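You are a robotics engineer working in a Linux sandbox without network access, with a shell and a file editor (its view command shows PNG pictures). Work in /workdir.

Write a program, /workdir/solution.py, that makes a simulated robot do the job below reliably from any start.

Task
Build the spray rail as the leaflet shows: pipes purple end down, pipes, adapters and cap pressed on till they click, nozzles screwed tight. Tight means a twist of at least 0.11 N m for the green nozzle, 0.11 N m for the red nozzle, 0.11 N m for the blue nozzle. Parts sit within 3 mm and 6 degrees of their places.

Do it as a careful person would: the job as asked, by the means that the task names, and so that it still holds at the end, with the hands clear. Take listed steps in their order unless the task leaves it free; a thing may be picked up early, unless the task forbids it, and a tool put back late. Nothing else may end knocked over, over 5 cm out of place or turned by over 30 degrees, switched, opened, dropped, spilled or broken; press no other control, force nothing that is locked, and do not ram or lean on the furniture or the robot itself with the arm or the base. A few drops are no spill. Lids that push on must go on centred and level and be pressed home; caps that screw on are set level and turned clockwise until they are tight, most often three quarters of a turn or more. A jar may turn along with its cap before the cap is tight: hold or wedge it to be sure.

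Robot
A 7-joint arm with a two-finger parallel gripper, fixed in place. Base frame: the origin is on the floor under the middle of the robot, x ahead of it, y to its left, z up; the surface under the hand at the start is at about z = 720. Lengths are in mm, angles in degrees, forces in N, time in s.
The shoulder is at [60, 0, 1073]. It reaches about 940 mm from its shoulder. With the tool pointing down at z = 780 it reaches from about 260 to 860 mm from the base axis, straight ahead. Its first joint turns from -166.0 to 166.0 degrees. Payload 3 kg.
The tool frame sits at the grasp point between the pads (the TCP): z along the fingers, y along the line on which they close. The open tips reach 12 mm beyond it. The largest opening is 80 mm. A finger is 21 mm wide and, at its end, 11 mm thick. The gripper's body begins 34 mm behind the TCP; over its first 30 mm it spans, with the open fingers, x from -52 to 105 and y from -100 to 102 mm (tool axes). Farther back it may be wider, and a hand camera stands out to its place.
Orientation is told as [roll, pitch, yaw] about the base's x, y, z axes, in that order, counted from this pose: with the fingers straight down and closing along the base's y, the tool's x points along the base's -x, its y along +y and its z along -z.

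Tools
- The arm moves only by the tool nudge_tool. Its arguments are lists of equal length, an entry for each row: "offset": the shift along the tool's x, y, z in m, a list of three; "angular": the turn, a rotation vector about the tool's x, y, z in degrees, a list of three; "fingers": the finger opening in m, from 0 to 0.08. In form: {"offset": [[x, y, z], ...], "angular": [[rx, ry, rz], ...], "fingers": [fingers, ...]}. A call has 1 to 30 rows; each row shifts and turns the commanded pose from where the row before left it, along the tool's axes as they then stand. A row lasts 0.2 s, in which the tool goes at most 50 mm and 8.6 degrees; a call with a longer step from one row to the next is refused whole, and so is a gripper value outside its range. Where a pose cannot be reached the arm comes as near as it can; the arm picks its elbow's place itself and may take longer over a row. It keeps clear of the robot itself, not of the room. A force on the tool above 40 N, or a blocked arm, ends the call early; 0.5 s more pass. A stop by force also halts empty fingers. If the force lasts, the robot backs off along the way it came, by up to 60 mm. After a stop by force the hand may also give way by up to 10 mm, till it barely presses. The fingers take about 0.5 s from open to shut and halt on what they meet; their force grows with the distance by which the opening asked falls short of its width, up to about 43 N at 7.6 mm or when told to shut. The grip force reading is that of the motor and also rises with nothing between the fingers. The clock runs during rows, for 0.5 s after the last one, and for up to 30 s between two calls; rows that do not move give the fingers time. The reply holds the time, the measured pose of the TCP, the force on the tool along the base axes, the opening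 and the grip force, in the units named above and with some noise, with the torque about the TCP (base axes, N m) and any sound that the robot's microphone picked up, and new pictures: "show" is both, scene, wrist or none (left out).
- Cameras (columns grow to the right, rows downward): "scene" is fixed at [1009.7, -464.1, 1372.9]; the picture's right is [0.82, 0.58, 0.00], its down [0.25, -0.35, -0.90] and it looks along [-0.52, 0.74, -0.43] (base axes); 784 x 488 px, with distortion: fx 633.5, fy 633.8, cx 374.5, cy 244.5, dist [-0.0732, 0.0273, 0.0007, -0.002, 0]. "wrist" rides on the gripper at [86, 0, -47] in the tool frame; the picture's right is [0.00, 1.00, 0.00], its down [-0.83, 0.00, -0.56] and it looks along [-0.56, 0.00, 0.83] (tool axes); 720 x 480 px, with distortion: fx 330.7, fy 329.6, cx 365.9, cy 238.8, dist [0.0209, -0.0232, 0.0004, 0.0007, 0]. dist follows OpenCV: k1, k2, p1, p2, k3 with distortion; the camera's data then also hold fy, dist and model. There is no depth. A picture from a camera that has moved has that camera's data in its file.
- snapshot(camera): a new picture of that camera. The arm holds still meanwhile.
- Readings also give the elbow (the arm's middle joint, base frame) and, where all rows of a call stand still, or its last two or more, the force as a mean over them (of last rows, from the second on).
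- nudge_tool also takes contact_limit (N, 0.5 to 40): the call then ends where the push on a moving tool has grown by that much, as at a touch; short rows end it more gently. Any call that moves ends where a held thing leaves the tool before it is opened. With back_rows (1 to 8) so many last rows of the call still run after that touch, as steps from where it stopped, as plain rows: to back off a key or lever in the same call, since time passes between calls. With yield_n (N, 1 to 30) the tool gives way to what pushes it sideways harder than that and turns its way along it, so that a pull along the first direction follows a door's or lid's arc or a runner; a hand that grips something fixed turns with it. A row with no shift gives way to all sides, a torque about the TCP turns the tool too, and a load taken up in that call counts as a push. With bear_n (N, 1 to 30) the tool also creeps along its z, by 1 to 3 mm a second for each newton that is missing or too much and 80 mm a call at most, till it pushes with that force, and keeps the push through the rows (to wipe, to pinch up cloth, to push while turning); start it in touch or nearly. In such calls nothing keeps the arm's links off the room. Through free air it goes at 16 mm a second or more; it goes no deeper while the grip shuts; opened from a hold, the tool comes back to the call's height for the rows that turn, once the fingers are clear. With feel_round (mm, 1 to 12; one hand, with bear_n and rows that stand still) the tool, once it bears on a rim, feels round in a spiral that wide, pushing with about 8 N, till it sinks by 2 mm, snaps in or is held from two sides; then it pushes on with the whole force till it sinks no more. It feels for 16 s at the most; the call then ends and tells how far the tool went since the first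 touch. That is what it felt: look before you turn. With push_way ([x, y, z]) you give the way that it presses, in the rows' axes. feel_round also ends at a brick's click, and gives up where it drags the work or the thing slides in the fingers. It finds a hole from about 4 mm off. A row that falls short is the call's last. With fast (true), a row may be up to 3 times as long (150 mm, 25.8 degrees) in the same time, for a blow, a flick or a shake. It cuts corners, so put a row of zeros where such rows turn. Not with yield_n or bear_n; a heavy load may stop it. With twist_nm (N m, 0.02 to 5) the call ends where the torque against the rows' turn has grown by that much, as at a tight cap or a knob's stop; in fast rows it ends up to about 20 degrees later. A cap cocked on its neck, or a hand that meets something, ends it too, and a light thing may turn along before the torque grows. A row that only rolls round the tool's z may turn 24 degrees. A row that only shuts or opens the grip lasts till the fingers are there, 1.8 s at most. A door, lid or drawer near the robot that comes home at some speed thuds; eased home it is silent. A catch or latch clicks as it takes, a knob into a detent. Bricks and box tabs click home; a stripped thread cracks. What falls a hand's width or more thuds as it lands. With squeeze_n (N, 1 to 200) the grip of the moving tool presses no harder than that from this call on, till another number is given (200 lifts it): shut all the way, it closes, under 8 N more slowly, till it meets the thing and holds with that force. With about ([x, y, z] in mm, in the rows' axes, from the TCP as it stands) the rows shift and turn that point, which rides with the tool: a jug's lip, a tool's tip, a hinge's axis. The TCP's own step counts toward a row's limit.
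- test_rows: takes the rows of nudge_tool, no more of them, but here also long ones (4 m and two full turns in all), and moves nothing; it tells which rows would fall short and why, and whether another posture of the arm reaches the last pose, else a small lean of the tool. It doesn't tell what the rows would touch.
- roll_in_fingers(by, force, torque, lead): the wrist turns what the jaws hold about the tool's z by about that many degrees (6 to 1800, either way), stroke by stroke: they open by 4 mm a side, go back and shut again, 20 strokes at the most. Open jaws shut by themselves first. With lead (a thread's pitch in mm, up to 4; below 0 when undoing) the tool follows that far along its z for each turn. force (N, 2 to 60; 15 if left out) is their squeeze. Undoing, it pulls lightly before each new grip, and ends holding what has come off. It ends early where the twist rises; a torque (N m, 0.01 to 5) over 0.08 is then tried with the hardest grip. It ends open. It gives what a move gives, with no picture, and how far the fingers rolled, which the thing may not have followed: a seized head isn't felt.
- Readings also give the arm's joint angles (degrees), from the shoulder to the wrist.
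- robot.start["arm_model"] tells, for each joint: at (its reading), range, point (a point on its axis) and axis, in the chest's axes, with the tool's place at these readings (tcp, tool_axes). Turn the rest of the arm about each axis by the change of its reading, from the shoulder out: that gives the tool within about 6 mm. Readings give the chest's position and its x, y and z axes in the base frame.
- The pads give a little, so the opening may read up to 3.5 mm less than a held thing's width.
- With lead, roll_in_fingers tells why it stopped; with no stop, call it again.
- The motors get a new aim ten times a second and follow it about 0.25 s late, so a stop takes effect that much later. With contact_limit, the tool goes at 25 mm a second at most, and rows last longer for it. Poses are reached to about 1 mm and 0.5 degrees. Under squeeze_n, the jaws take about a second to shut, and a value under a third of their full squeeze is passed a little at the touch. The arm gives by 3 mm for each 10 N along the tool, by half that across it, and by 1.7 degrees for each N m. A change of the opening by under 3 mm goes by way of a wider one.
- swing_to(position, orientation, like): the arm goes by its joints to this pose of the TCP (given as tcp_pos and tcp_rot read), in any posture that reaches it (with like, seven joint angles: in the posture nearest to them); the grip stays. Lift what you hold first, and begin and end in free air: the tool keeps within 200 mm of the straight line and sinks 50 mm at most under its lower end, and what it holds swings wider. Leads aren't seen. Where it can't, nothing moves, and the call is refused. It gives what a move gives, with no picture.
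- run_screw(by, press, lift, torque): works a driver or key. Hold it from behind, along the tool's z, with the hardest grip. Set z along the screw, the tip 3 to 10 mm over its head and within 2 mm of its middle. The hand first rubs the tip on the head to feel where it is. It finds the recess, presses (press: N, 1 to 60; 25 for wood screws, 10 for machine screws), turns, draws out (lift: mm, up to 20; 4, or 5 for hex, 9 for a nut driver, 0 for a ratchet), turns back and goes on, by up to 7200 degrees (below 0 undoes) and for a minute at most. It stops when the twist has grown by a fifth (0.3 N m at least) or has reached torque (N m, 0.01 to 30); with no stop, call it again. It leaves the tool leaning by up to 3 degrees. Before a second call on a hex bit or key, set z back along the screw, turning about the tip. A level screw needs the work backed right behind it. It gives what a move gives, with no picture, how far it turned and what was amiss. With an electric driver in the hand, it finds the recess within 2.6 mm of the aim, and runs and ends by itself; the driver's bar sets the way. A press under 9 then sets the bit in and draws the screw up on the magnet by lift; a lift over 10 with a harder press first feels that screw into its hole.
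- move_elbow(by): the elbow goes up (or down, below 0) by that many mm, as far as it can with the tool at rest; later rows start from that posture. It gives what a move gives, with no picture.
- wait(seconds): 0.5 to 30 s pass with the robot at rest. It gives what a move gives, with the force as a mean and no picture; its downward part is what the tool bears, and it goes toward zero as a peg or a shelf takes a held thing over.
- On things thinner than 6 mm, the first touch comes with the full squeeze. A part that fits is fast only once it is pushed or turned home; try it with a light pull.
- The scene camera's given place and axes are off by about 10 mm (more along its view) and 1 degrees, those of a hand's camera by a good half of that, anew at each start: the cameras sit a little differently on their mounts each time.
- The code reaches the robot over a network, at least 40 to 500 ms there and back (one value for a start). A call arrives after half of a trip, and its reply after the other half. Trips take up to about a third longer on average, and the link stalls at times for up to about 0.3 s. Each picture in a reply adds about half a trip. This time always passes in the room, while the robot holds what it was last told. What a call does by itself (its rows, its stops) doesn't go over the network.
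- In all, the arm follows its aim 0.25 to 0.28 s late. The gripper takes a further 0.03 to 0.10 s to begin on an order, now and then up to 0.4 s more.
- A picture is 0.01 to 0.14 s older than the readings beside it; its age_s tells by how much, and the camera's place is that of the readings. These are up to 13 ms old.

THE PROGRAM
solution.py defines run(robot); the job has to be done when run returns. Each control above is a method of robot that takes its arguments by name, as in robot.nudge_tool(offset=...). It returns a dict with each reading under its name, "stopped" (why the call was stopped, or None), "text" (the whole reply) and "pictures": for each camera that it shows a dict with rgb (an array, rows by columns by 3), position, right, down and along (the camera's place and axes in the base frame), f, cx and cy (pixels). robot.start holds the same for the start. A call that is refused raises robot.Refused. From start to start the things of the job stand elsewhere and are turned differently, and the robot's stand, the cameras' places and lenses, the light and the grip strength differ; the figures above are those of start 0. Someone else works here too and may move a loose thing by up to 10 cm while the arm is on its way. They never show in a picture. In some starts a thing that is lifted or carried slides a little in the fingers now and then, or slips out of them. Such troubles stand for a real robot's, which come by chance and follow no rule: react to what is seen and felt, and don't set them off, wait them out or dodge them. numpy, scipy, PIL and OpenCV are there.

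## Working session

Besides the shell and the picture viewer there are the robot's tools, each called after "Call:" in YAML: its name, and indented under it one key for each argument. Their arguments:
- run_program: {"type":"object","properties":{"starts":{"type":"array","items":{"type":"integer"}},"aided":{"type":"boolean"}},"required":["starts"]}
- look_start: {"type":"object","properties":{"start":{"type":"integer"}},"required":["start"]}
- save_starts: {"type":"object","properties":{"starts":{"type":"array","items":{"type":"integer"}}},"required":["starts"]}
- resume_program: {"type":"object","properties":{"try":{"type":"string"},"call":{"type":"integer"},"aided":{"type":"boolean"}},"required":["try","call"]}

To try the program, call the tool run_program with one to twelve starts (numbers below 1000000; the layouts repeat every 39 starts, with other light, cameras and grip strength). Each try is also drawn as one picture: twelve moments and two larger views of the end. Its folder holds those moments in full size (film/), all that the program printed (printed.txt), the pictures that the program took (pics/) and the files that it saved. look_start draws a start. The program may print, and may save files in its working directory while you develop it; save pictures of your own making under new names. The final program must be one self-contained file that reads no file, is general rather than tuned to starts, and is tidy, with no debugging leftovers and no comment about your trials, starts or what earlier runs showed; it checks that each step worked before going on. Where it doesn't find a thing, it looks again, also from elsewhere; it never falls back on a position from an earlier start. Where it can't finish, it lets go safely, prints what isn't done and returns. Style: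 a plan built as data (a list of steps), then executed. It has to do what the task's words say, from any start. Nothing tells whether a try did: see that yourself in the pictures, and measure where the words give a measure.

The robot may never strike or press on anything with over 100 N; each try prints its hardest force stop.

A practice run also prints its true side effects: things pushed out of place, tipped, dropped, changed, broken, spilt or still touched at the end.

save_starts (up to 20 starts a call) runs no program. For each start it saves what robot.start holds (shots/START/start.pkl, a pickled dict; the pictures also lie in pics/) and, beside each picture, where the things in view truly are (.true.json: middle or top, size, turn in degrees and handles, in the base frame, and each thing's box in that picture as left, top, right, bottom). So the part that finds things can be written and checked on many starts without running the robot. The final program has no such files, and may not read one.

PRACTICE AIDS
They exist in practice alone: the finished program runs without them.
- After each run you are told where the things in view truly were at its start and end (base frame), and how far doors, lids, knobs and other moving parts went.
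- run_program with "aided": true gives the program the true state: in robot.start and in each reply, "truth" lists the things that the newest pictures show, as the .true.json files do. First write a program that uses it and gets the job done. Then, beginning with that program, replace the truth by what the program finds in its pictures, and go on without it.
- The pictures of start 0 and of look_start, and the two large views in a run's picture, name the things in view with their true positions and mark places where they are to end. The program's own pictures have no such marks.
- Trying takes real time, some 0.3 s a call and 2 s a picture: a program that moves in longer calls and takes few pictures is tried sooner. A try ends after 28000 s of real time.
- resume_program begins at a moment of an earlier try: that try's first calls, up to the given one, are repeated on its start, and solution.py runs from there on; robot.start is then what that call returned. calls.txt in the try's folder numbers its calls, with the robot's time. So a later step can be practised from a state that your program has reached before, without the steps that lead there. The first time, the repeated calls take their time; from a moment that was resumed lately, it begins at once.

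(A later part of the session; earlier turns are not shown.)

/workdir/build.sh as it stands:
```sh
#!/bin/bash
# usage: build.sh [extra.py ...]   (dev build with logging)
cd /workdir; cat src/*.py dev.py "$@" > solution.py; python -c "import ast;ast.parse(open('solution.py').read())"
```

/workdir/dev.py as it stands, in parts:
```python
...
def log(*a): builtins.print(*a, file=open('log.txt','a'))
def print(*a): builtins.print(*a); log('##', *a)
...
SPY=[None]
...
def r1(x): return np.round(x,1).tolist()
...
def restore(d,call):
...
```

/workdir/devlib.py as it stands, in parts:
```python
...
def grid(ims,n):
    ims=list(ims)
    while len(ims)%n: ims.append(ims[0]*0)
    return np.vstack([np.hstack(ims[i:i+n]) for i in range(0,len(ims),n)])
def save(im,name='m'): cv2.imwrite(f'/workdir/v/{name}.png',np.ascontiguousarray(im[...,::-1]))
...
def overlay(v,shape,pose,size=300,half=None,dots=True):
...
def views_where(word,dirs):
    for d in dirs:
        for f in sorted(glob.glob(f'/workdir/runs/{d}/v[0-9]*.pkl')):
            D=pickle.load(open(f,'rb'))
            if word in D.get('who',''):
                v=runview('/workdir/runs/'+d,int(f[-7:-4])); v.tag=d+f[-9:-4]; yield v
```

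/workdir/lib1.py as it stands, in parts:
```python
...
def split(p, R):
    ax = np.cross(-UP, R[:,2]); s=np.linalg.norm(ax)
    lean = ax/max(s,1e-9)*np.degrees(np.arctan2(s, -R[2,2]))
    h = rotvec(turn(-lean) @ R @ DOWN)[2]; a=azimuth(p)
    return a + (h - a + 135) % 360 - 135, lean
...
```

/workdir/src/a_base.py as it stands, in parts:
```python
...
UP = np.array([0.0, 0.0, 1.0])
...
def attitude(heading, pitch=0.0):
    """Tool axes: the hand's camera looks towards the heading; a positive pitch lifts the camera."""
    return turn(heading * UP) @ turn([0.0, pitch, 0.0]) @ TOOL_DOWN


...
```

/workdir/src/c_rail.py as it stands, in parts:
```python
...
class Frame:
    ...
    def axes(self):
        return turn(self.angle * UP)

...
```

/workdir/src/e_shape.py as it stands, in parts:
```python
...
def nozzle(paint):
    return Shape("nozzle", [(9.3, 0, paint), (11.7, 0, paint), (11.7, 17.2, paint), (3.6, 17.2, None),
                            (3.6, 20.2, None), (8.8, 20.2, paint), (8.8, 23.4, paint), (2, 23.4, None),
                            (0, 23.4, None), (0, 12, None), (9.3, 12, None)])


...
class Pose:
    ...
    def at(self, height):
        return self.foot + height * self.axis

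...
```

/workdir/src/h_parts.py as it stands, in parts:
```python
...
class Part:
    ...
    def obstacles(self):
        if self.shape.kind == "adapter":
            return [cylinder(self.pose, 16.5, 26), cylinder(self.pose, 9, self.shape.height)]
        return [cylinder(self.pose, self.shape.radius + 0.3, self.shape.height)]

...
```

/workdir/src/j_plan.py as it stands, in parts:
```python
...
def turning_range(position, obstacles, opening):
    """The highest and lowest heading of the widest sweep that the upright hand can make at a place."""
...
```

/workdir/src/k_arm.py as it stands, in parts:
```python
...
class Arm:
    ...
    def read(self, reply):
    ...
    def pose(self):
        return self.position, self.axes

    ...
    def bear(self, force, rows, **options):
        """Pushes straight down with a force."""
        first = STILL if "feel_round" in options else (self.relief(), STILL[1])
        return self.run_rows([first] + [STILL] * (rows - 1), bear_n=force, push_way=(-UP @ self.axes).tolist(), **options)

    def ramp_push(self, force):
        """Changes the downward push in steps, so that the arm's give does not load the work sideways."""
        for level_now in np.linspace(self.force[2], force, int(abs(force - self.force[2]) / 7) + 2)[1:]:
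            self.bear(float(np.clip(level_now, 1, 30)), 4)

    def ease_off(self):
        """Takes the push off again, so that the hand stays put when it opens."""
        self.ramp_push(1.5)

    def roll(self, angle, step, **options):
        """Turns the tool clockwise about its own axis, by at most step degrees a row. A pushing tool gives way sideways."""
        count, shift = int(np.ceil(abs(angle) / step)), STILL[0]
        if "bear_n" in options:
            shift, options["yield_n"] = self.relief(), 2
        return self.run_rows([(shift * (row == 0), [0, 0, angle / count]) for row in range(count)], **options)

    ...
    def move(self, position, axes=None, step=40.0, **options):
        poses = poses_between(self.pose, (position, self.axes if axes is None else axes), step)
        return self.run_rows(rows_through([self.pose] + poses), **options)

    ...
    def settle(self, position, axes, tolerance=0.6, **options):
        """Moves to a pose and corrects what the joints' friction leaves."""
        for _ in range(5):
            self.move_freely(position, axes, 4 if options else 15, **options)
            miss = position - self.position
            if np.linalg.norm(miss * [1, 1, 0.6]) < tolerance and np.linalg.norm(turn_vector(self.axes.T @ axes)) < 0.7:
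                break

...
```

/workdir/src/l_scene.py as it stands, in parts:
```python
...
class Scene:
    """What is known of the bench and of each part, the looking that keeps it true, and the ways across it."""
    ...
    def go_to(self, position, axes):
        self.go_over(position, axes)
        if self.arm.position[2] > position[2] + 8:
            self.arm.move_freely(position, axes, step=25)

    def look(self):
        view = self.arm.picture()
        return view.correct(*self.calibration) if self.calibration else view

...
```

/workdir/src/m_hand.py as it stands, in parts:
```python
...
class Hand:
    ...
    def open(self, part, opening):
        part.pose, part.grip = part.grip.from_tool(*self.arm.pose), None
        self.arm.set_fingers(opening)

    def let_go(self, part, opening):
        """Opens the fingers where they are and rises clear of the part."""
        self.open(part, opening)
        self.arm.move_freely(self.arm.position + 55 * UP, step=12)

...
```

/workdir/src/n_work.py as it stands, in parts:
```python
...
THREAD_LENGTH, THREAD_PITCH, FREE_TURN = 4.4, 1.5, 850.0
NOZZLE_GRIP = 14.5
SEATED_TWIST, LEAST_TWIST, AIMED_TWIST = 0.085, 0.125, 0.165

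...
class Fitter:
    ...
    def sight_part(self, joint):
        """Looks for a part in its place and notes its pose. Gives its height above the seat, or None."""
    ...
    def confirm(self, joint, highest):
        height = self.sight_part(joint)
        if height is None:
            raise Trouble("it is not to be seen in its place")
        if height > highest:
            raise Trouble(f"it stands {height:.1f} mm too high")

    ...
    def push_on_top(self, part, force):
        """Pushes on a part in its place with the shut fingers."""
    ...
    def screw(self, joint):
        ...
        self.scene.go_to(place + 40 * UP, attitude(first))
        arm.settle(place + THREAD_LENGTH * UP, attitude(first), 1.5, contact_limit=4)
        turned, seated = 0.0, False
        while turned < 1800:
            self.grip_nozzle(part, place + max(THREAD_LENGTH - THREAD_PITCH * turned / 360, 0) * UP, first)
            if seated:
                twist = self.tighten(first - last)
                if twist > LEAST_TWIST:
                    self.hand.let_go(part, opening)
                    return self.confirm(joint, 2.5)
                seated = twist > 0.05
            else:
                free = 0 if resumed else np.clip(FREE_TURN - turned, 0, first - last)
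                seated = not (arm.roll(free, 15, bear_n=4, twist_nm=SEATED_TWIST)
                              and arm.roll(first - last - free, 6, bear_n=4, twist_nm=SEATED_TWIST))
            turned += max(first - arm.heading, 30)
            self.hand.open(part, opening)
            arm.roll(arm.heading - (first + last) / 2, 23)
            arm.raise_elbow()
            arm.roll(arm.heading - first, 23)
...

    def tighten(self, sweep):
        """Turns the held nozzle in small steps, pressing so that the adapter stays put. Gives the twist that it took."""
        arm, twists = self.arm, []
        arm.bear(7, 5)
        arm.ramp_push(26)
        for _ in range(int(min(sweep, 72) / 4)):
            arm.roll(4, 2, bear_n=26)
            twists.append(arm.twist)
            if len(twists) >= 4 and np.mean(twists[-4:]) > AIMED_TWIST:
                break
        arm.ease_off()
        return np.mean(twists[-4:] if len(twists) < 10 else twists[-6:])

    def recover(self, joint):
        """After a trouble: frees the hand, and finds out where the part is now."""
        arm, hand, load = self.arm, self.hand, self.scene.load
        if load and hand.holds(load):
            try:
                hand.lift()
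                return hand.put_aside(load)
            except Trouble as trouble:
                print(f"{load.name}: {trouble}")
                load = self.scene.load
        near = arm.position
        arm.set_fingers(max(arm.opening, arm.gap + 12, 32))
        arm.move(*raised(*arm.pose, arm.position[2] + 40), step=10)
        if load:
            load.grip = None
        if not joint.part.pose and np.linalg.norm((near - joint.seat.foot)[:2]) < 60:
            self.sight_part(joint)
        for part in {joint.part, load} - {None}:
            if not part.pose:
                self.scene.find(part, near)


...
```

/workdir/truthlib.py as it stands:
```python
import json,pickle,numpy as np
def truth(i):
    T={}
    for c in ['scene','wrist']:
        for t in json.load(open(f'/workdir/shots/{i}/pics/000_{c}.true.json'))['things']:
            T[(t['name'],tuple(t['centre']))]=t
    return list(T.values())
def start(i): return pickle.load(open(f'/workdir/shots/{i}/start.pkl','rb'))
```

```bash
cd /workdir && f() { awk "/== STEP $2/{p=1} p&&/ABOVE/{n++; if(n==2){print; exit}} p" runs/$1/log.txt | grep -v snap\  | tail -$3 | sed -E 's/move_freely<//; s/ J \[[^]]*\]//; s/the force on the tool changed.*//; s/the torque against.*/TWIST/' | cut -c1-175; }; f 025_start3 "red nozzle" 34; echo; f 025_start7 "green nozzle" 30
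```

```text
c515 t779.9 set_fingers<open<screw [417.1, 595.0, 881.7] [-0.4, -0.3, 88.6] F [0.5, -0.6, -0.6] Mz 0.01 gap 36.6 
c516 t781.1 roll<screw<execute [416.3, 594.6, 878.8] [0.0, 0.0, 139.5] F [0.2, -0.1, 0.3] Mz -0.03 gap 36.6 
c517 t782.4 roll<screw<execute [416.0, 593.5, 879.4] [-0.3, 0.2, -170.8] F [-0.2, -0.6, 0.3] Mz -0.04 gap 36.6 
c518 t783.3 settle<grip_nozzle [417.2, 595.1, 880.8] [0.3, -0.3, -171.2] F [-0.6, 0.0, -0.4] Mz -0.01 gap 36.6 
c519 t784.1 settle<grip_nozzle [415.8, 595.7, 881.5] [-0.2, 0.2, -171.2] F [0.0, -0.5, -0.3] Mz 0.0 gap 36.6 
c520 t785.0 settle<grip_nozzle [416.1, 594.6, 881.7] [-0.2, 0.2, -170.7] F [0.0, -0.1, 0.2] Mz 0.0 gap 36.6 
c521 t786.1 set_fingers<shut_on<grip_nozzle [416.0, 594.5, 881.9] [-0.2, -0.3, -170.7] F [-1.1, -0.6, 0.7] Mz 0.01 gap 24.1 
c522 t790.1 roll<screw<execute [417.1, 595.3, 881.4] [-0.3, -0.2, 101.9] F [-0.4, 0.5, -0.1] Mz -0.06 gap 24.1 ['stopped in row 16: the torque grew by the amount asked; the co
c523 t791.1 set_fingers<open<screw [417.1, 595.3, 881.3] [-0.3, -0.2, 101.9] F [-0.8, -0.2, 1.4] Mz 0.0 gap 37.1 
c524 t792.2 roll<screw<execute [417.4, 594.9, 881.2] [-0.4, 0.1, 139.5] F [0.0, -1.1, 0.1] Mz 0.0 gap 37.1 
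c525 t793.5 roll<screw<execute [417.7, 595.2, 882.1] [-0.1, 0.3, -171.0] F [-0.1, 0.0, 1.1] Mz 0.0 gap 37.1 
c526 t794.3 settle<grip_nozzle [416.8, 594.7, 880.9] [0.0, -0.2, -171.4] F [-0.1, -0.1, -0.7] Mz -0.02 gap 37.1 
c527 t795.4 set_fingers<shut_on<grip_nozzle [416.8, 594.7, 881.0] [0.0, -0.2, -171.4] F [-0.3, -0.1, -0.2] Mz 0.02 gap 24.0 
c528 t797.1 bear<tighten<screw [416.8, 594.7, 881.0] [0.0, -0.2, -171.5] F [-2.2, -2.6, 7.8] Mz -0.02 gap 24.0 
c529 t798.5 bear<ramp_push<tighten [416.7, 594.7, 881.0] [-0.1, 0.0, -171.5] F [-0.8, -4.0, 14.4] Mz 0.05 gap 24.0 
c530 t800.0 bear<ramp_push<tighten [416.7, 594.5, 880.9] [-0.3, 0.0, -171.5] F [-1.5, -3.9, 19.1] Mz 0.01 gap 24.0 
c531 t801.5 bear<ramp_push<tighten [416.8, 594.5, 880.8] [-0.4, 0.1, -171.5] F [-4.1, -7.0, 27.2] Mz -0.05 gap 24.0 
c532 t802.5 roll<tighten<screw [416.7, 594.3, 880.7] [-0.3, 0.2, -175.1] F [0.2, -1.9, 25.6] Mz 0.09 gap 24.2 
c533 t803.6 roll<tighten<screw [416.7, 594.0, 880.6] [-0.5, 0.4, -178.8] F [-0.7, -0.9, 25.9] Mz 0.13 gap 24.2 
c534 t804.6 roll<tighten<screw [416.6, 593.9, 880.3] [-0.7, 0.5, 176.9] F [0.4, 0.9, 26.2] Mz 0.12 gap 24.2 
c535 t805.7 roll<tighten<screw [416.6, 593.9, 880.2] [-0.7, 0.4, 173.1] F [1.4, 0.5, 24.6] Mz 0.14 gap 23.8 
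c536 t806.8 roll<tighten<screw [416.8, 594.0, 879.8] [-0.7, 0.5, 169.0] F [-0.7, -1.5, 25.6] Mz 0.13 gap 23.8 
c537 t807.8 roll<tighten<screw [416.9, 593.8, 879.2] [-0.7, 0.4, 164.8] F [1.3, 0.6, 25.2] Mz 0.07 gap 23.9 
c538 t808.9 roll<tighten<screw [417.1, 593.9, 878.8] [-0.4, 0.3, 161.1] F [-0.9, 0.3, 26.5] Mz 0.23 gap 23.8 
c539 t809.9 roll<tighten<screw [416.9, 593.8, 878.8] [-0.5, 0.2, 157.0] F [0.4, -0.3, 25.6] Mz 0.18 gap 23.8 
c540 t811.0 roll<tighten<screw [417.0, 593.9, 878.8] [-0.4, 0.2, 153.3] F [-1.2, -0.7, 26.4] Mz 0.21 gap 23.8 
c541 t812.5 bear<ramp_push<ease_off [416.9, 593.8, 878.8] [-0.5, 0.3, 153.0] F [0.6, 3.1, 19.8] Mz 0.12 gap 23.8 
c542 t814.0 bear<ramp_push<ease_off [416.9, 593.9, 878.8] [-0.4, 0.3, 153.0] F [1.2, 0.5, 15.4] Mz 0.04 gap 23.8 
c543 t815.4 bear<ramp_push<ease_off [416.9, 593.8, 878.8] [-0.4, 0.3, 153.0] F [2.0, 3.1, 7.0] Mz 0.07 gap 23.8 
c544 t816.9 bear<ramp_push<ease_off [417.0, 593.8, 878.8] [-0.3, 0.2, 153.0] F [1.6, 3.8, 1.6] Mz 0.02 gap 23.8 
c545 t818.3 set_fingers<open<let_go [417.0, 593.9, 878.9] [-0.3, 0.2, 153.0] F [0.4, 0.3, 0.4] Mz 0.02 gap 36.7 
c546 t820.2 let_go<screw [416.5, 591.8, 931.7] [0.0, -0.2, 153.0] F [0.1, 0.4, -0.7] Mz 0.0 gap 36.7 
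c547 t821.4 picture<look<sight_part [416.4, 591.9, 931.3] [0.1, -0.2, 153.0] F [-0.2, -0.3, 0.0] Mz -0.01 gap 36.7 
   ABOVE red nozzle -0.4 noz 0.46 TRUE [416.0, 592.0, 879.0] tilt 3 err [0.1, 2.8, -0.7]

c644 t936.5 set_fingers<open<screw [424.7, 586.4, 929.8] [-0.3, -0.3, -6.8] F [0.0, 0.1, 0.3] Mz -0.02 gap 37.1 
c645 t938.1 roll<screw<execute [423.5, 586.6, 929.1] [-0.2, 0.2, 103.5] F [-0.3, -1.5, -0.8] Mz -0.03 gap 37.1 
c646 t939.8 roll<screw<execute [423.9, 586.4, 929.7] [0.4, 0.1, -147.2] F [-0.5, 0.3, 0.3] Mz 0.0 gap 37.1 
c647 t940.6 settle<grip_nozzle [423.5, 587.5, 931.7] [-0.1, 0.2, -146.9] F [-0.1, -0.5, 0.1] Mz -0.02 gap 37.1 
c648 t941.6 set_fingers<shut_on<grip_nozzle [423.6, 587.3, 931.7] [-0.2, -0.3, -146.9] F [0.4, -1.1, 1.3] Mz 0.0 gap 24.1 
c649 t948.2 roll<screw<execute [424.5, 586.8, 931.1] [-0.4, -0.3, 34.6] F [1.9, 0.9, 3.7] Mz -0.03 gap 24.0 
c650 t950.0 roll<screw<execute [424.6, 586.7, 931.0] [-0.6, -0.1, 4.9] F [-0.1, 0.3, 0.4] Mz -0.04 gap 24.0 ['stopped in row 6: the torque grew by the amount asked; the comman
c651 t951.0 set_fingers<open<screw [424.6, 586.7, 930.9] [-0.5, -0.1, 4.9] F [-0.7, -0.1, -0.5] Mz 0.01 gap 36.9 
c652 t952.6 roll<screw<execute [424.3, 586.8, 930.8] [-0.3, 0.6, 103.5] F [-0.7, 0.7, 0.3] Mz -0.02 gap 36.9 
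c653 t954.3 roll<screw<execute [425.1, 586.3, 931.2] [0.5, -0.3, -146.9] F [0.9, 0.2, 0.0] Mz 0.0 gap 36.9 
c654 t955.1 settle<grip_nozzle [422.8, 587.9, 931.1] [0.1, 0.3, -147.1] F [-0.3, 0.4, -0.4] Mz 0.03 gap 36.9 
c655 t956.1 settle<grip_nozzle [424.3, 587.3, 931.2] [0.0, -0.2, -146.6] F [-0.8, 0.6, -0.5] Mz 0.02 gap 36.9 
c656 t957.1 set_fingers<shut_on<grip_nozzle [424.4, 587.2, 931.3] [0.0, -0.2, -146.6] F [0.8, -0.7, 0.4] Mz -0.01 gap 23.6 
c657 t958.7 bear<tighten<screw [424.5, 587.3, 931.3] [0.0, -0.2, -146.6] F [-1.5, -2.2, 6.6] Mz 0.0 gap 23.6 
c658 t960.1 bear<ramp_push<tighten [424.5, 587.3, 931.3] [0.0, -0.2, -146.6] F [-1.3, -4.1, 12.2] Mz -0.02 gap 23.6 
c659 t961.4 bear<ramp_push<tighten [424.6, 587.2, 931.3] [-0.1, 0.1, -146.6] F [-0.1, -1.8, 19.3] Mz -0.01 gap 23.6 
c660 t962.8 bear<ramp_push<tighten [424.7, 587.3, 931.2] [-0.2, 0.3, -146.6] F [-3.1, -6.1, 25.8] Mz -0.01 gap 23.6 
c661 t964.0 roll<tighten<screw [424.6, 587.1, 931.2] [-0.3, 0.7, -150.3] F [0.0, -1.1, 25.0] Mz 0.08 gap 23.6 
c662 t965.0 roll<tighten<screw [424.7, 587.1, 931.0] [-0.5, 0.6, -154.2] F [0.5, -2.6, 25.1] Mz 0.09 gap 23.6 
c663 t966.0 roll<tighten<screw [424.6, 587.1, 931.0] [-0.5, 0.7, -158.2] F [-0.4, -2.2, 25.2] Mz 0.19 gap 23.6 
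c664 t967.0 roll<tighten<screw [424.5, 587.0, 930.9] [-0.6, 0.6, -162.1] F [0.4, -1.9, 25.7] Mz 0.19 gap 23.7 
c665 t968.0 roll<tighten<screw [424.5, 586.9, 930.4] [-0.7, 0.4, -166.3] F [0.2, 0.2, 25.2] Mz 0.13 gap 24.1 
c666 t969.0 roll<tighten<screw [424.5, 586.7, 929.1] [-0.4, 0.5, -170.0] F [0.1, 2.1, 22.0] Mz 0.17 gap 23.8 
c667 t970.4 bear<ramp_push<ease_off [424.5, 586.8, 929.1] [-0.3, 0.5, -170.3] F [2.3, 1.4, 14.0] Mz 0.08 gap 23.8 
c668 t971.8 bear<ramp_push<ease_off [424.5, 586.7, 929.1] [-0.3, 0.4, -170.3] F [3.0, 3.8, 7.4] Mz 0.09 gap 23.8 
c669 t973.1 bear<ramp_push<ease_off [424.5, 586.7, 929.1] [-0.3, 0.3, -170.3] F [1.3, 4.6, 1.8] Mz 0.0 gap 23.8 
c670 t974.5 set_fingers<open<let_go [424.5, 586.8, 929.2] [-0.3, 0.3, -170.3] F [0.1, 0.3, 0.7] Mz 0.01 gap 36.9 
c671 t976.4 let_go<screw [425.3, 585.1, 982.8] [-0.1, -0.2, -170.3] F [0.8, -0.5, 0.8] Mz 0.03 gap 36.9 
c672 t977.4 picture<look<sight_part [425.2, 585.1, 982.5] [-0.1, -0.2, -170.3] F [-0.5, 0.2, 0.1] Mz 0.02 gap 36.9 
   ABOVE green nozzle 0.6 noz 0.40 TRUE [425.0, 584.0, 929.0] tilt 4 err [-1.0, 3.6, -0.7]
```

```bash
cd /workdir && cat > tight.py <<'E'
import re,sys,glob,numpy as np
for f in sorted(sum([glob.glob(f'runs/{a}*/log.txt') for a in sys.argv[1:]],[])):
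    rows=[];ease=[]
    for l in open(f):
        m=re.match(r'c(\d+) t\S+ (\S+) (\[.*?\]) (\[.*?\]) F (\[.*?\]) Mz (\S+) gap (\S+)',l)
        if m:
            r=(m[2],eval(m[3]),eval(m[4]),eval(m[5]),float(m[6]),float(m[7]))
            if m[2].startswith('roll<tighten'): rows.append(r)
            elif rows and 'ease_off' in m[2]: ease.append(r)
        if 'ABOVE' in l and 'nozzle' in l and rows:
            print(f[5:-8].ljust(12),l.split()[1].ljust(5),'n',len(rows),'dz %.1f'%(rows[-1][1][2]-rows[0][1][2]),'Mz',' '.join('%2d'%(100*r[4]) for r in rows[-10:]).ljust(30),'side %.1f'%np.hypot(*ease[-1][3][:2]),'gap %.1f-%.1f'%(min(r[5] for r in rows),max(r[5] for r in rows)),l[l.index('tilt'):].strip())
            rows=[];ease=[]
E
python tight.py 024 025
```

```text
024_start1   red   n 6 dz -0.3 Mz  9 11 13 22 17 15              side 4.8 gap 23.9-24.0 tilt 0 err [-0.9, 0.5, 0.3]
024_start1   blue  n 6 dz -0.1 Mz  8  9 18 17 18 24              side 4.3 gap 23.8-23.8 tilt 0 err [0.1, 0.7, 0.3]
024_start1   green n 9 dz 0.3 Mz  9 13 11 17  7 19 14 20 20     side 5.6 gap 23.8-23.8 tilt 0 err [0.4, 1.2, 0.3]
024_start2   red   n 6 dz -0.1 Mz 13 13 14 19 18 18              side 2.1 gap 24.0-24.0 tilt 0 err [0.5, 0.1, 0.3]
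024_start2   blue  n 8 dz -0.6 Mz  7  7 18 12 15 13 16 24        side 5.1 gap 24.2-24.2 tilt 0 err [1.2, 0.1, 0.3]
024_start2   green n 7 dz -1.7 Mz  9 13 16 21 16 13 26           side 5.1 gap 23.8-23.9 tilt 1 err [1.6, -0.1, 0.3]
024_start4   red   n 5 dz -0.5 Mz  8 15 14 20 19                 side 5.4 gap 23.8-23.9 tilt 0 err [-0.6, 0.1, 0.3]
024_start4   blue  n 7 dz -0.2 Mz 11 11 11 18 18 17 19           side 5.4 gap 23.8-23.8 tilt 0 err [-0.2, -0.4, 0.3]
024_start4   green n 6 dz -0.2 Mz 12 13 13 18 18 19              side 5.2 gap 24.0-24.0 tilt 0 err [0.1, 0.1, 0.3]
025_start0   red   n 5 dz -0.2 Mz  5 11 21 19 20                 side 4.8 gap 23.7-23.7 tilt 0 err [-0.5, 0.6, 0.3]
025_start0   blue  n 6 dz -0.9 Mz 11  9 15 14 19 23              side 3.1 gap 23.8-24.0 tilt 0 err [-1.2, 0.7, 0.3]
025_start0   green n 6 dz 0.0 Mz  7 11 17 15 19 18              side 4.3 gap 23.8-23.8 tilt 0 err [-1.5, -0.4, 0.3]
025_start10  red   n 7 dz 0.0 Mz 10 13  8 18 18 16 16           side 3.9 gap 23.7-23.7 tilt 0 err [-0.9, -0.2, 0.3]
025_start10  blue  n 7 dz -0.5 Mz  6 13 14 13 15 20 19           side 3.5 gap 23.6-23.7 tilt 0 err [-1.5, 0.4, 0.3]
025_start10  green n 4 dz 0.0 Mz  8 16 17 27                    side 4.0 gap 23.2-23.2 tilt 0 err [-0.0, -0.5, 0.3]
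025_start28  red   n 7 dz -1.3 Mz 10 11 18 15 18 15 21           side 6.3 gap 23.9-24.0 tilt 2 err [-0.0, 1.2, -0.7]
025_start28  blue  n 7 dz -2.1 Mz 10 13 13 19 17 13 22           side 5.0 gap 23.8-24.1 tilt 0 err [-0.1, -1.8, 0.3]
025_start28  green n 5 dz -1.6 Mz  6 15 16 17 23                 side 4.2 gap 24.0-24.2 tilt 0 err [0.0, -0.4, 0.3]
025_start3   red   n 9 dz -1.9 Mz  9 13 12 14 13  7 23 18 21     side 4.1 gap 23.8-24.2 tilt 3 err [0.1, 2.8, -0.7]
025_start3   blue  n 7 dz -0.1 Mz  9  7 10 13 21 16 24           side 6.1 gap 23.4-23.8 tilt 0 err [-0.7, 0.6, 0.3]
025_start3   green n 6 dz -0.1 Mz 19  9 16 14 23 18              side 4.5 gap 23.3-23.3 tilt 0 err [0.1, 0.1, 0.3]
025_start7   red   n 9 dz -2.5 Mz  6  9 12 18 15 13 20 15 22     side 4.1 gap 24.0-24.2 tilt 0 err [-0.2, 0.8, 0.3]
025_start7   blue  n 7 dz -2.2 Mz  5 17  7 18 18 19 14           side 4.7 gap 24.0-24.1 tilt 0 err [1.2, 1.5, 0.3]
025_start7   green n 6 dz -2.1 Mz  8  9 19 19 13 17              side 4.8 gap 23.6-24.1 tilt 4 err [-1.0, 3.6, -0.7]
```

```bash
cd /workdir; grep -h "finger_force\|grip" runs/025_start7/calls.txt | head -3; tail -5 runs/025_start7/calls.txt | cut -c1-300
```

```text
700 1014.6 s nudge_tool
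701 1015.7 s wait
702 1015.8 s snapshot
703 1016.8 s nudge_tool
704 1019.4 s nudge_tool
```

```bash
cd /workdir && python - <<'E'
p='src/n_work.py'; s=open(p).read()
old=s[s.index("    def tighten"):s.index("    def recover")]
new='''    def tighten(self, sweep):
        """Turns the held nozzle in small steps, pressing so that the adapter stays put. Gives the twist that it took."""
        arm, twists = self.arm, []
        arm.bear(7, 5)
        arm.ramp_push(TIGHTENING_PUSH)
        start = arm.position[2]
        for _ in range(int(min(sweep, 60) / 3)):
            arm.roll(3, 1.5, bear_n=TIGHTENING_PUSH)
            twists.append(arm.twist)
            slipping = arm.position[2] < start - 1
            if slipping or (len(twists) >= 5 and np.mean(twists[-5:]) > AIMED_TWIST):
                break
        arm.ease_off()
        return np.mean(twists[-5:] if len(twists) < 14 else twists[-9:])

'''
s=s.replace(old,new)
s=s.replace("SEATED_TWIST, LEAST_TWIST, AIMED_TWIST = 0.085, 0.125, 0.165","SEATED_TWIST, LEAST_TWIST, AIMED_TWIST = 0.085, 0.128, 0.148\nTIGHTENING_PUSH = 22.0")
open(p,'w').write(s)
p='src/k_arm.py'; s=open(p).read()
s=s.replace("self.bear(float(np.clip(level_now, 1, 30)), 4)","self.bear(float(np.clip(level_now, 1, 30)), 4, yield_n=2)")
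open(p,'w').write(s)
E
grep "== STEP red" runs/025_start7/log.txt
cat > x.py <<'E'
restore('025_start7', CALL)
_sv=Scene.survey
def _sv2(self):
    _sv(self)
    for p in self.parts:
        if p.name in ('flush cap',): p.fitted=True
Scene.survey=_sv2
def tr(tag,sc):
    sc.look(); log('   EXP',tag,[(t['name'],t['centre'],t['tilt']) for t in SPY[0].truth if any(k in t['name'] for k in ('green','black','long'))])
_ex2=execute
def execute(step,joint,fitter):
    _ex2(step,joint,fitter)
    if step.part=='green nozzle':
        arm,sc,part=fitter.arm,fitter.scene,joint.part
        tr('done',sc)
        for F in (4,7):
            h=turning_range(joint.seat.at(14.5), sc.obstacles(part), 37)[0]-30
            arm.opening=37
            sc.go_to(joint.seat.at(60),attitude(h)); arm.settle(joint.seat.at(22),attitude(h))
            arm.move(arm.position+14*arm.axes[:,1],step=1,contact_limit=F)
            arm.move(joint.seat.at(22),step=3); arm.move(joint.seat.at(70),step=10)
            tr('pushed %d'%F,sc); fitter.sight_part(joint); log('   seen',r1(part.pose.foot-joint.seat.foot))
            part.pose=joint.seat
            fitter.push_on_top(part,22)
            tr('pressed',sc)
E
C=$(grep "== STEP red" runs/025_start7/log.txt | awk '{print $6}'); sed -i "s/CALL/$C/" x.py; ./build.sh x.py; head -1 x.py
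```

```text
== STEP red nozzle call 379 real 14:54:51
restore('025_start7', 379)
```

Call:
resume_program:
  try: "025_start7"
  call: 379
  aided: true

```text
start 7: the program ran to its end; ended at 1105 s after 390 calls; force stops 0; side effects: none; picture: runs/026_start7/film.png
truly, at the start (base frame, mm): yellow screen middle [580.0, 257.0, 733.0], turned -177.0 degrees; yellow screen middle [546.0, 289.0, 733.0], turned -170.0 degrees; yellow screen middle [491.0, 410.0, 733.0], turned -20.0 degrees; long riser middle [344.0, 691.0, 792.0], turned -45.0 degrees; short riser middle [346.0, 607.0, 757.0], turned 34.0 degrees; medium riser middle [263.0, 787.0, 770.0], turned -106.0 degrees; stub pipe middle [291.0, 368.0, 746.0], turned 167.0 degrees; black adapter middle [415.0, 463.0, 741.0], turned 119.0 degrees; purple adapter middle [164.0, 699.0, 741.0], turned -56.0 degrees; grey adapter middle [159.0, 619.0, 741.0], turned 23.0 degrees; green nozzle middle [629.0, 488.0, 731.0], turned -83.0 degrees; red nozzle middle [469.0, 373.0, 731.0], turned 141.0 degrees; blue nozzle middle [535.0, 157.0, 731.0], turned 50.0 degrees; flush cap middle [456.0, 312.0, 733.0], turned 45.0 degrees
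truly, at the end (base frame, mm): yellow screen middle [550.0, 651.0, 727.0], turned -150.0 degrees; yellow screen middle [546.0, 289.0, 733.0], turned -170.0 degrees; long riser middle [424.0, 587.0, 841.0], turned -55.0 degrees; short riser middle [488.0, 523.0, 816.0], turned 84.0 degrees; medium riser middle [552.0, 460.0, 828.0], turned 95.0 degrees; stub pipe middle [615.0, 396.0, 804.0], turned 147.0 degrees; black adapter middle [424.0, 587.0, 906.0], turned 154.0 degrees; purple adapter middle [488.0, 523.0, 856.0], turned -92.0 degrees; grey adapter middle [552.0, 460.0, 881.0], turned -20.0 degrees; green nozzle middle [424.0, 587.0, 928.0], turned -61.0 degrees; red nozzle middle [488.0, 523.0, 878.0], turned 153.0 degrees; blue nozzle middle [551.0, 460.0, 903.0], turned 75.0 degrees; flush cap middle [456.0, 312.0, 733.0], turned 45.0 degrees; peg board middle [276.0, 624.0, 733.0], turned -45.0 degrees; spray rail leaflet middle [678.0, 686.0, 853.0], turned -43.0 degrees
red nozzle: it did not go in
The spray rail is built.
```

```bash
cd /workdir; python tight.py 026; grep "EXP\|seen\|##\|heard" runs/026_start7/log.txt | cut -c1-220; awk '/tighten/{p=1} p{print; n++} n>15{exit}' runs/026_start7/log.txt | sed -E 's/move_freely<//; s/ J \[[^]]*\]//' | cut -c1-150
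```

```text
026_start7   red   n 7 dz -0.1 Mz  6 11 12 14 11 23 19           side 3.7 gap 23.9-24.0 tilt 0 err [-0.4, 0.9, 0.3]
026_start7   blue  n 7 dz -2.1 Mz 12  9 12  6  7 18 11           side 2.1 gap 24.1-24.5 tilt 0 err [1.0, 1.4, 0.3]
026_start7   green n 7 dz 0.0 Mz  9 12 11 13 15 15 25           side 2.2 gap 23.7-23.7 tilt 0 err [0.9, -0.1, 0.3]
c398 t594.2 bear<offer<screw [488.4, 528.7, 893.6] [0.1, 0.1, 100.2] F [0.0, -0.3, 2.2] Mz 0.02 gap 23.9 J [47, 35, 4, 96, -3, 50, -47] ['the tool went since the first touch: [1.2, 1.3, -5.2]', 'heard: snap', 'stopped in
## red nozzle: it did not go in
   EXP done [('long riser', [424.0, 587.0, 841.0], 0), ('black adapter', [424.0, 587.0, 906.0], 0), ('green nozzle', [424.0, 587.0, 928.0], 0)]
   EXP pushed 4 [('long riser', [424.0, 587.0, 841.0], 0), ('black adapter', [424.0, 587.0, 906.0], 1), ('green nozzle', [424.0, 586.0, 928.0], 1)]
   seen [0.0, -0.1, 1.1]
   EXP pressed [('long riser', [424.0, 587.0, 841.0], 0), ('black adapter', [424.0, 587.0, 906.0], 0), ('green nozzle', [424.0, 587.0, 928.0], 0)]
   EXP pushed 7 [('long riser', [424.0, 587.0, 841.0], 0), ('black adapter', [424.0, 586.0, 907.0], 4), ('green nozzle', [424.0, 584.0, 929.0], 4)]
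   seen [0.1, -1.9, -4.8]
   EXP pressed [('long riser', [424.0, 587.0, 841.0], 0), ('black adapter', [424.0, 587.0, 906.0], 0), ('green nozzle', [424.0, 587.0, 928.0], 0)]
## The spray rail is built.
c521 t750.7 bear<tighten<screw [488.1, 523.6, 881.3] [0.4, 0.1, -174.2] F [-2.2, -1.4, 5.9] Mz 0.05 gap 23.9 
c522 t752.1 bear<ramp_push<tighten [488.0, 523.5, 881.1] [0.3, 0.3, -174.2] F [-0.6, -1.5, 11.0] Mz 0.0 gap 23.9 
c523 t753.5 bear<ramp_push<tighten [487.8, 523.3, 881.1] [0.1, 0.5, -174.2] F [-0.5, -1.0, 14.9] Mz -0.02 gap 23.9 
c524 t754.9 bear<ramp_push<tighten [487.9, 523.4, 881.0] [0.1, 0.5, -174.2] F [-1.5, -2.8, 22.7] Mz 0.0 gap 23.9 
c525 t755.9 roll<tighten<screw [487.9, 523.1, 881.0] [-0.1, 0.5, -177.2] F [-0.6, 0.0, 21.4] Mz 0.06 gap 23.9 
c526 t756.8 roll<tighten<screw [487.9, 523.1, 881.0] [-0.1, 0.5, 180.0] F [0.3, 0.2, 21.0] Mz 0.11 gap 23.9 
c527 t757.8 roll<tighten<screw [487.9, 523.1, 881.0] [-0.1, 0.5, 177.1] F [0.2, -0.2, 20.7] Mz 0.12 gap 23.9 
c528 t758.8 roll<tighten<screw [487.8, 523.1, 881.0] [-0.2, 0.5, 174.2] F [1.0, -0.5, 20.8] Mz 0.14 gap 23.9 
c529 t759.9 roll<tighten<screw [487.9, 523.1, 880.9] [-0.3, 0.5, 170.9] F [-0.7, 1.0, 21.9] Mz 0.11 gap 23.9 
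c530 t760.9 roll<tighten<screw [487.8, 523.2, 880.9] [-0.1, 0.7, 168.3] F [-0.4, 0.3, 23.7] Mz 0.23 gap 23.9 
c531 t761.8 roll<tighten<screw [487.8, 523.2, 880.9] [-0.2, 0.2, 164.9] F [0.6, 0.4, 22.0] Mz 0.19 gap 24.0 
c532 t763.2 bear<ramp_push<ease_off [487.7, 523.3, 880.9] [0.0, 0.3, 164.9] F [1.5, -0.4, 15.8] Mz 0.08 gap 24.0 
c533 t764.6 bear<ramp_push<ease_off [487.7, 523.2, 880.9] [0.0, 0.3, 164.9] F [2.8, 2.2, 8.5] Mz 0.05 gap 24.0 
c534 t766.0 bear<ramp_push<ease_off [487.8, 523.3, 881.0] [0.1, 0.2, 164.9] F [2.6, 2.6, 1.7] Mz 0.06 gap 24.0 
c535 t767.1 set_fingers<open<let_go [487.2, 521.8, 879.6] [0.1, 0.2, 164.9] F [-0.1, -0.2, -0.4] Mz 0.01 gap 36.9 
c536 t768.9 let_go<screw [487.3, 522.1, 934.9] [0.1, 0.2, 164.9] F [-0.4, -0.4, -0.8] Mz 0.03 gap 36.9 
```

```bash
cd /workdir && awk '/STEP blue/{q=1} q&&/tighten/{p=1} p{print; n++} n>24{exit}' runs/026_start7/log.txt | sed -E 's/move_freely<//; s/ J \[[^]]*\]//' | cut -c1-150
```

```text
c606 t877.8 bear<tighten<screw [551.8, 460.6, 906.6] [0.0, -0.2, -162.1] F [-1.1, -2.9, 7.2] Mz -0.03 gap 24.0 
c607 t879.2 bear<ramp_push<tighten [551.7, 460.5, 906.5] [0.0, 0.0, -162.1] F [-0.4, -3.1, 11.6] Mz -0.01 gap 24.0 
c608 t880.6 bear<ramp_push<tighten [551.7, 460.2, 906.3] [-0.3, 0.2, -162.1] F [0.0, -0.9, 16.2] Mz -0.01 gap 24.0 
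c609 t882.0 bear<ramp_push<tighten [551.7, 460.0, 906.2] [-0.3, 0.3, -162.1] F [-1.7, -2.4, 20.9] Mz -0.04 gap 24.5 
c610 t882.9 roll<tighten<screw [551.7, 459.8, 906.0] [-0.1, 0.6, -164.6] F [-0.5, -2.7, 21.0] Mz 0.12 gap 24.5 
c611 t883.9 roll<tighten<screw [552.0, 459.5, 905.9] [-0.4, 0.6, -167.5] F [1.0, 0.9, 20.7] Mz 0.09 gap 24.5 
c612 t884.9 roll<tighten<screw [552.1, 459.5, 905.8] [-0.4, 0.5, -170.8] F [-0.9, 0.1, 22.4] Mz 0.12 gap 24.5 
c613 t885.9 roll<tighten<screw [551.7, 459.7, 905.6] [-0.5, 0.5, -173.6] F [1.2, 1.1, 20.9] Mz 0.06 gap 24.5 
c614 t886.8 roll<tighten<screw [551.8, 459.5, 904.3] [-0.4, 0.7, -176.7] F [0.9, -0.3, 19.3] Mz 0.07 gap 24.1 
c615 t888.2 bear<ramp_push<ease_off [551.9, 459.4, 903.9] [-0.3, 0.6, -176.9] F [0.4, 0.9, 13.6] Mz -0.01 gap 23.8 
c616 t889.6 bear<ramp_push<ease_off [551.8, 459.4, 903.9] [-0.3, 0.5, -176.9] F [1.9, 1.6, 7.0] Mz -0.05 gap 23.8 
c617 t891.0 bear<ramp_push<ease_off [551.8, 459.4, 903.9] [-0.2, 0.3, -176.9] F [0.3, 2.6, 0.8] Mz -0.02 gap 23.8 
c618 t892.0 set_fingers<open<screw [551.4, 458.3, 903.1] [-0.1, -0.1, -176.9] F [-1.0, 0.9, -0.1] Mz 0.0 gap 37.7 
c619 t893.5 roll<screw<execute [551.1, 458.1, 902.7] [0.3, -0.2, 87.6] F [-0.3, -1.3, -0.1] Mz 0.01 gap 37.7 
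c620 t895.1 roll<screw<execute [551.2, 458.3, 903.4] [0.1, 0.1, -160.9] F [0.1, 1.0, 0.3] Mz -0.01 gap 37.7 
c621 t895.9 settle<grip_nozzle [551.7, 461.1, 905.6] [0.1, 0.0, -162.4] F [-0.7, -0.8, 0.1] Mz 0.02 gap 37.7 
c622 t896.9 set_fingers<shut_on<grip_nozzle [552.1, 460.4, 906.2] [-0.3, 0.0, -162.4] F [-0.3, -2.2, 0.8] Mz 0.0 gap 24.1 
c623 t898.5 bear<tighten<screw [552.1, 460.4, 906.2] [-0.3, 0.0, -162.4] F [-0.3, -2.4, 6.7] Mz 0.0 gap 24.1 
c624 t899.9 bear<ramp_push<tighten [552.0, 460.3, 906.1] [-0.4, 0.2, -162.4] F [0.4, -2.6, 12.8] Mz -0.02 gap 24.1 
c625 t901.3 bear<ramp_push<tighten [552.1, 460.3, 905.9] [-0.1, 0.1, -162.4] F [-1.2, -3.6, 18.0] Mz -0.05 gap 24.1 
c626 t902.6 bear<ramp_push<tighten [552.2, 460.0, 905.8] [-0.3, 0.3, -162.3] F [-1.2, -1.0, 22.4] Mz -0.05 gap 24.1 
c627 t903.6 roll<tighten<screw [552.3, 459.9, 905.0] [-0.1, 0.6, -164.7] F [0.0, -2.3, 22.0] Mz 0.18 gap 24.2 
c628 t904.6 roll<tighten<screw [552.3, 460.0, 903.9] [-0.4, 0.5, -168.1] F [1.4, -0.6, 19.5] Mz 0.11 gap 24.1 
c629 t906.0 bear<ramp_push<ease_off [552.3, 459.9, 903.9] [-0.4, 0.5, -168.1] F [1.1, 0.8, 13.5] Mz 0.08 gap 24.0 
c630 t907.3 bear<ramp_push<ease_off [552.3, 460.0, 903.9] [-0.1, 0.3, -168.1] F [0.7, 1.8, 8.2] Mz -0.03 gap 24.0 
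```

```bash
cd /workdir && cat > t.py <<'E'
from devlib import *
ims=[]
for v in views_where('sight_part',['025_start7']):
    for n in ('red nozzle','green nozzle','blue nozzle'):
        t=[t for t in v.truth if t['name']==n and t['centre'][2]>800]
        if t and np.linalg.norm(np.array(t[0]['centre'])-v.tool[0])<75:
            p=Pose(np.array(t[0]['centre'],float)-11.7*UP,UP); ims.append(overlay(v,nozzle('red'),p,380,75,False))
print(len(ims)); save(grid(ims[:6],3))
E
rm -f v/m.png; python t.py
```

```text
6
```

View /workdir/v/m.png

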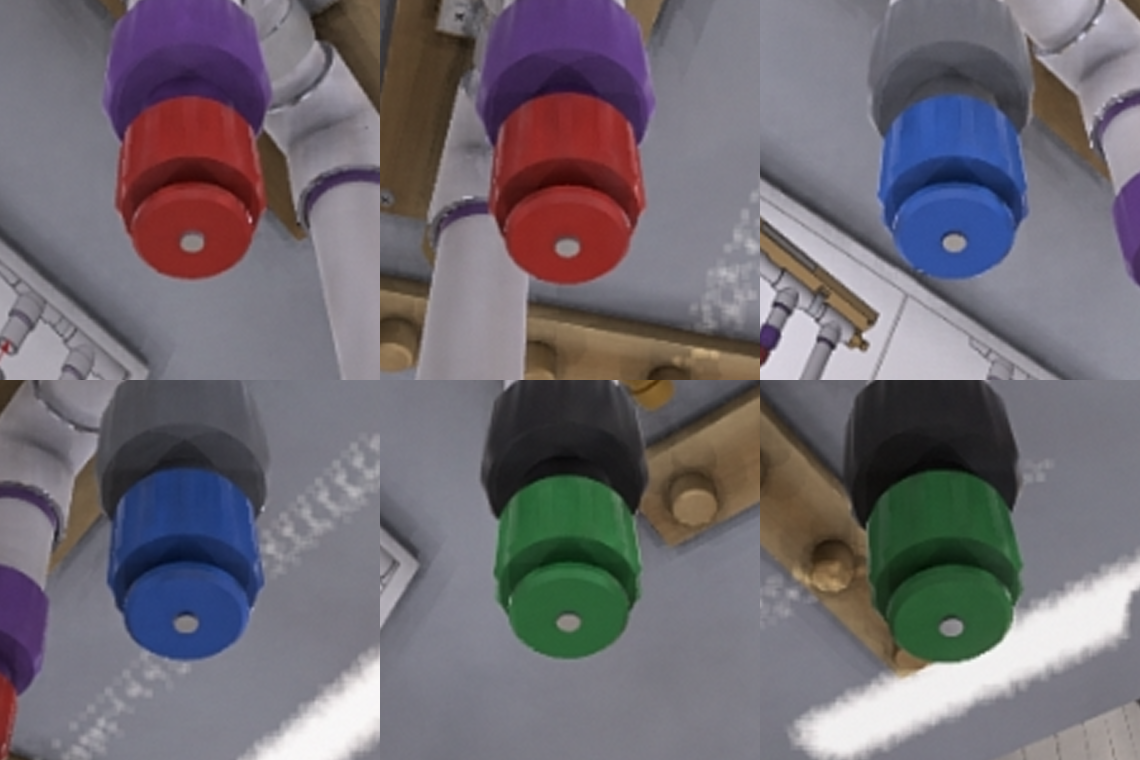

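```bash
cd /workdir && python - <<'E'
p='src/n_work.py'; s=open(p).read()
s=s.replace("NOZZLE_GRIP = 14.5","NOZZLE_GRIP = 13.2").replace("0.085, 0.128, 0.148\nTIGHTENING_PUSH = 22.0","0.085, 0.13, 0.155\nTIGHTENING_PUSH = 24.0")
s=s.replace("slipping = arm.position[2] < start - 1\n","slipping = arm.position[2] < start - 3\n")
s=s.replace('''                    self.hand.let_go(part, opening)
                    return self.confirm(joint, 2.5)
''','''                    self.hand.let_go(part, opening)
                    self.push_on_top(part, 20)
                    return self.confirm(joint, 2.5)
''')
open(p,'w').write(s)
E
./sl 025_start5 | head -12; ./sl 025_start28 | head -12; grep -m1 -B6 "## long riser" runs/025_start28/log.txt | cut -c1-200
```

```text
   SEARCH cpu 39 missing []
   BENCH [519.9, 562.7, 793.0] -44.9 [[-560.0, 596.0], [-292.0, 600.0]] [[424.3, 658.0], [488.0, 594.5], [551.8, 530.9], [615.5, 467.4]] [-3.39  8.12  0.73 -0.39 -0.22 -0.22]
   PLAN medium riser cpu 4.3 None
   PLAN medium riser cpu 4.2 None
   PLAN medium riser cpu 3.8 None
   PLAN third screen cpu 1.6 cost 42.4 grip [15.0, 0.0, 26.0] slant 30 easing 0 pick h40 lean 30 open 32 place h60 lean 30 open 32
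   GRIP third screen [15.7, 0.0, 26.4] [-50.0, -0.0, -86.6] TRUE [772.0, 473.0, 733.0] tilt 0 err [0.2, 0.5, 0.0]
   HELD third screen [15.3, 0.0, 25.8] [-50.0, 0.0, -86.6] scr 0.35 scr 0.47 scr 0.47 scr 0.46 TRUE [645.0, 121.0, 773.0] tilt 0 err [-0.1, 1.1, 1.0]
   PLAN red nozzle cpu 6.3 None
   PLAN red nozzle cpu 6.9 None
   PLAN red nozzle cpu 6.8 None
== STEP short riser call 57 real 14:48:49
   SEARCH cpu 62 missing ['third screen']
   SEARCH cpu 32 missing []
     > third screen 0.21 [528.0, 128.9, 727.8] tilt 90 light -0.51
   BENCH [449.3, 491.1, 793.0] -45.0 [[-556.0, 588.0], [-292.0, 432.0]] [[353.8, 586.6], [417.5, 522.9], [481.1, 459.3], [544.7, 395.6]] [ 6.04 -2.76  6.7  -0.48 -0.17 -0.1 ]
== STEP short riser call 63 real 14:49:18
   PLAN short riser cpu 0.4 cost 4.1 grip [0.0, 0.0, 64.0] slant 0 easing 0 pick h120 lean 0 open 43 place h100 lean 0 open 43
   GRIP short riser [0.9, 0.0, 64.7] [-0.2, 0.0, -100.0] TRUE [160.0, 555.0, 757.0] tilt 0 err [0.4, -1.0, 0.5]
   HELD short riser [0.1, 0.0, 64.7] [-0.2, -0.0, -100.0] pip 0.38 pip 0.34 pip 0.38 pip 0.38 TRUE [417.0, 524.0, 875.0] tilt 0 err [-0.1, 0.3, 0.0]
   MATE [417.2, 522.8, 778.0] moved [-0.3, -0.1] soc 0.36
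   ABOVE short riser -0.3 pip 0.57 TRUE [417.0, 523.0, 816.0] tilt 0 err [0.2, -0.2, -0.5]
== STEP long riser call 89 real 14:49:56
   PLAN long riser cpu 0.4 cost 6.0 grip [0.0, 0.0, 114.0] slant 0 easing 0 pick h120 lean 0 open 43 place h110 lean 0 open 43
   CHECK True pip 0.55
c98 t198.7 move_freely<settle<close_in [308.2, 743.6, 864.5] [-0.1, 0.3, 119.8] F [0.2, 0.2, 0.5] Mz 0.0 gap 42.6 J [63, 61, 16, 56, -15, 66, -42] 
c99 t200.4 move_freely<settle<close_in [307.6, 744.0, 844.8] [-0.2, -0.2, 120.1] F [0.6, 0.3, -0.8] Mz 0.0 gap 42.6 J [63, 62, 16, 56, -16, 63, -43] 
c100 t201.4 set_fingers<shut_on<close_in [307.6, 743.9, 844.7] [-0.2, -0.2, 120.1] F [0.0, -0.5, 0.1] Mz 0.01 gap 25.5 J [63, 62, 16, 56, -16, 63, -43] 
   GRIP long riser [0.7, 0.0, 114.7] [-0.3, -0.0, -100.0] TRUE [308.0, 745.0, 792.0] tilt 0 err [-0.1, -1.3, 0.5]
c101 t203.2 lift<fetch<offer [307.9, 743.7, 870.7] [-0.2, -0.2, 120.1] F [-0.6, -0.6, 0.0] Mz 0.03 gap 25.5 J [63, 60, 16, 56, -15, 65, -43] 
## long riser: there is no open way across the bench
```

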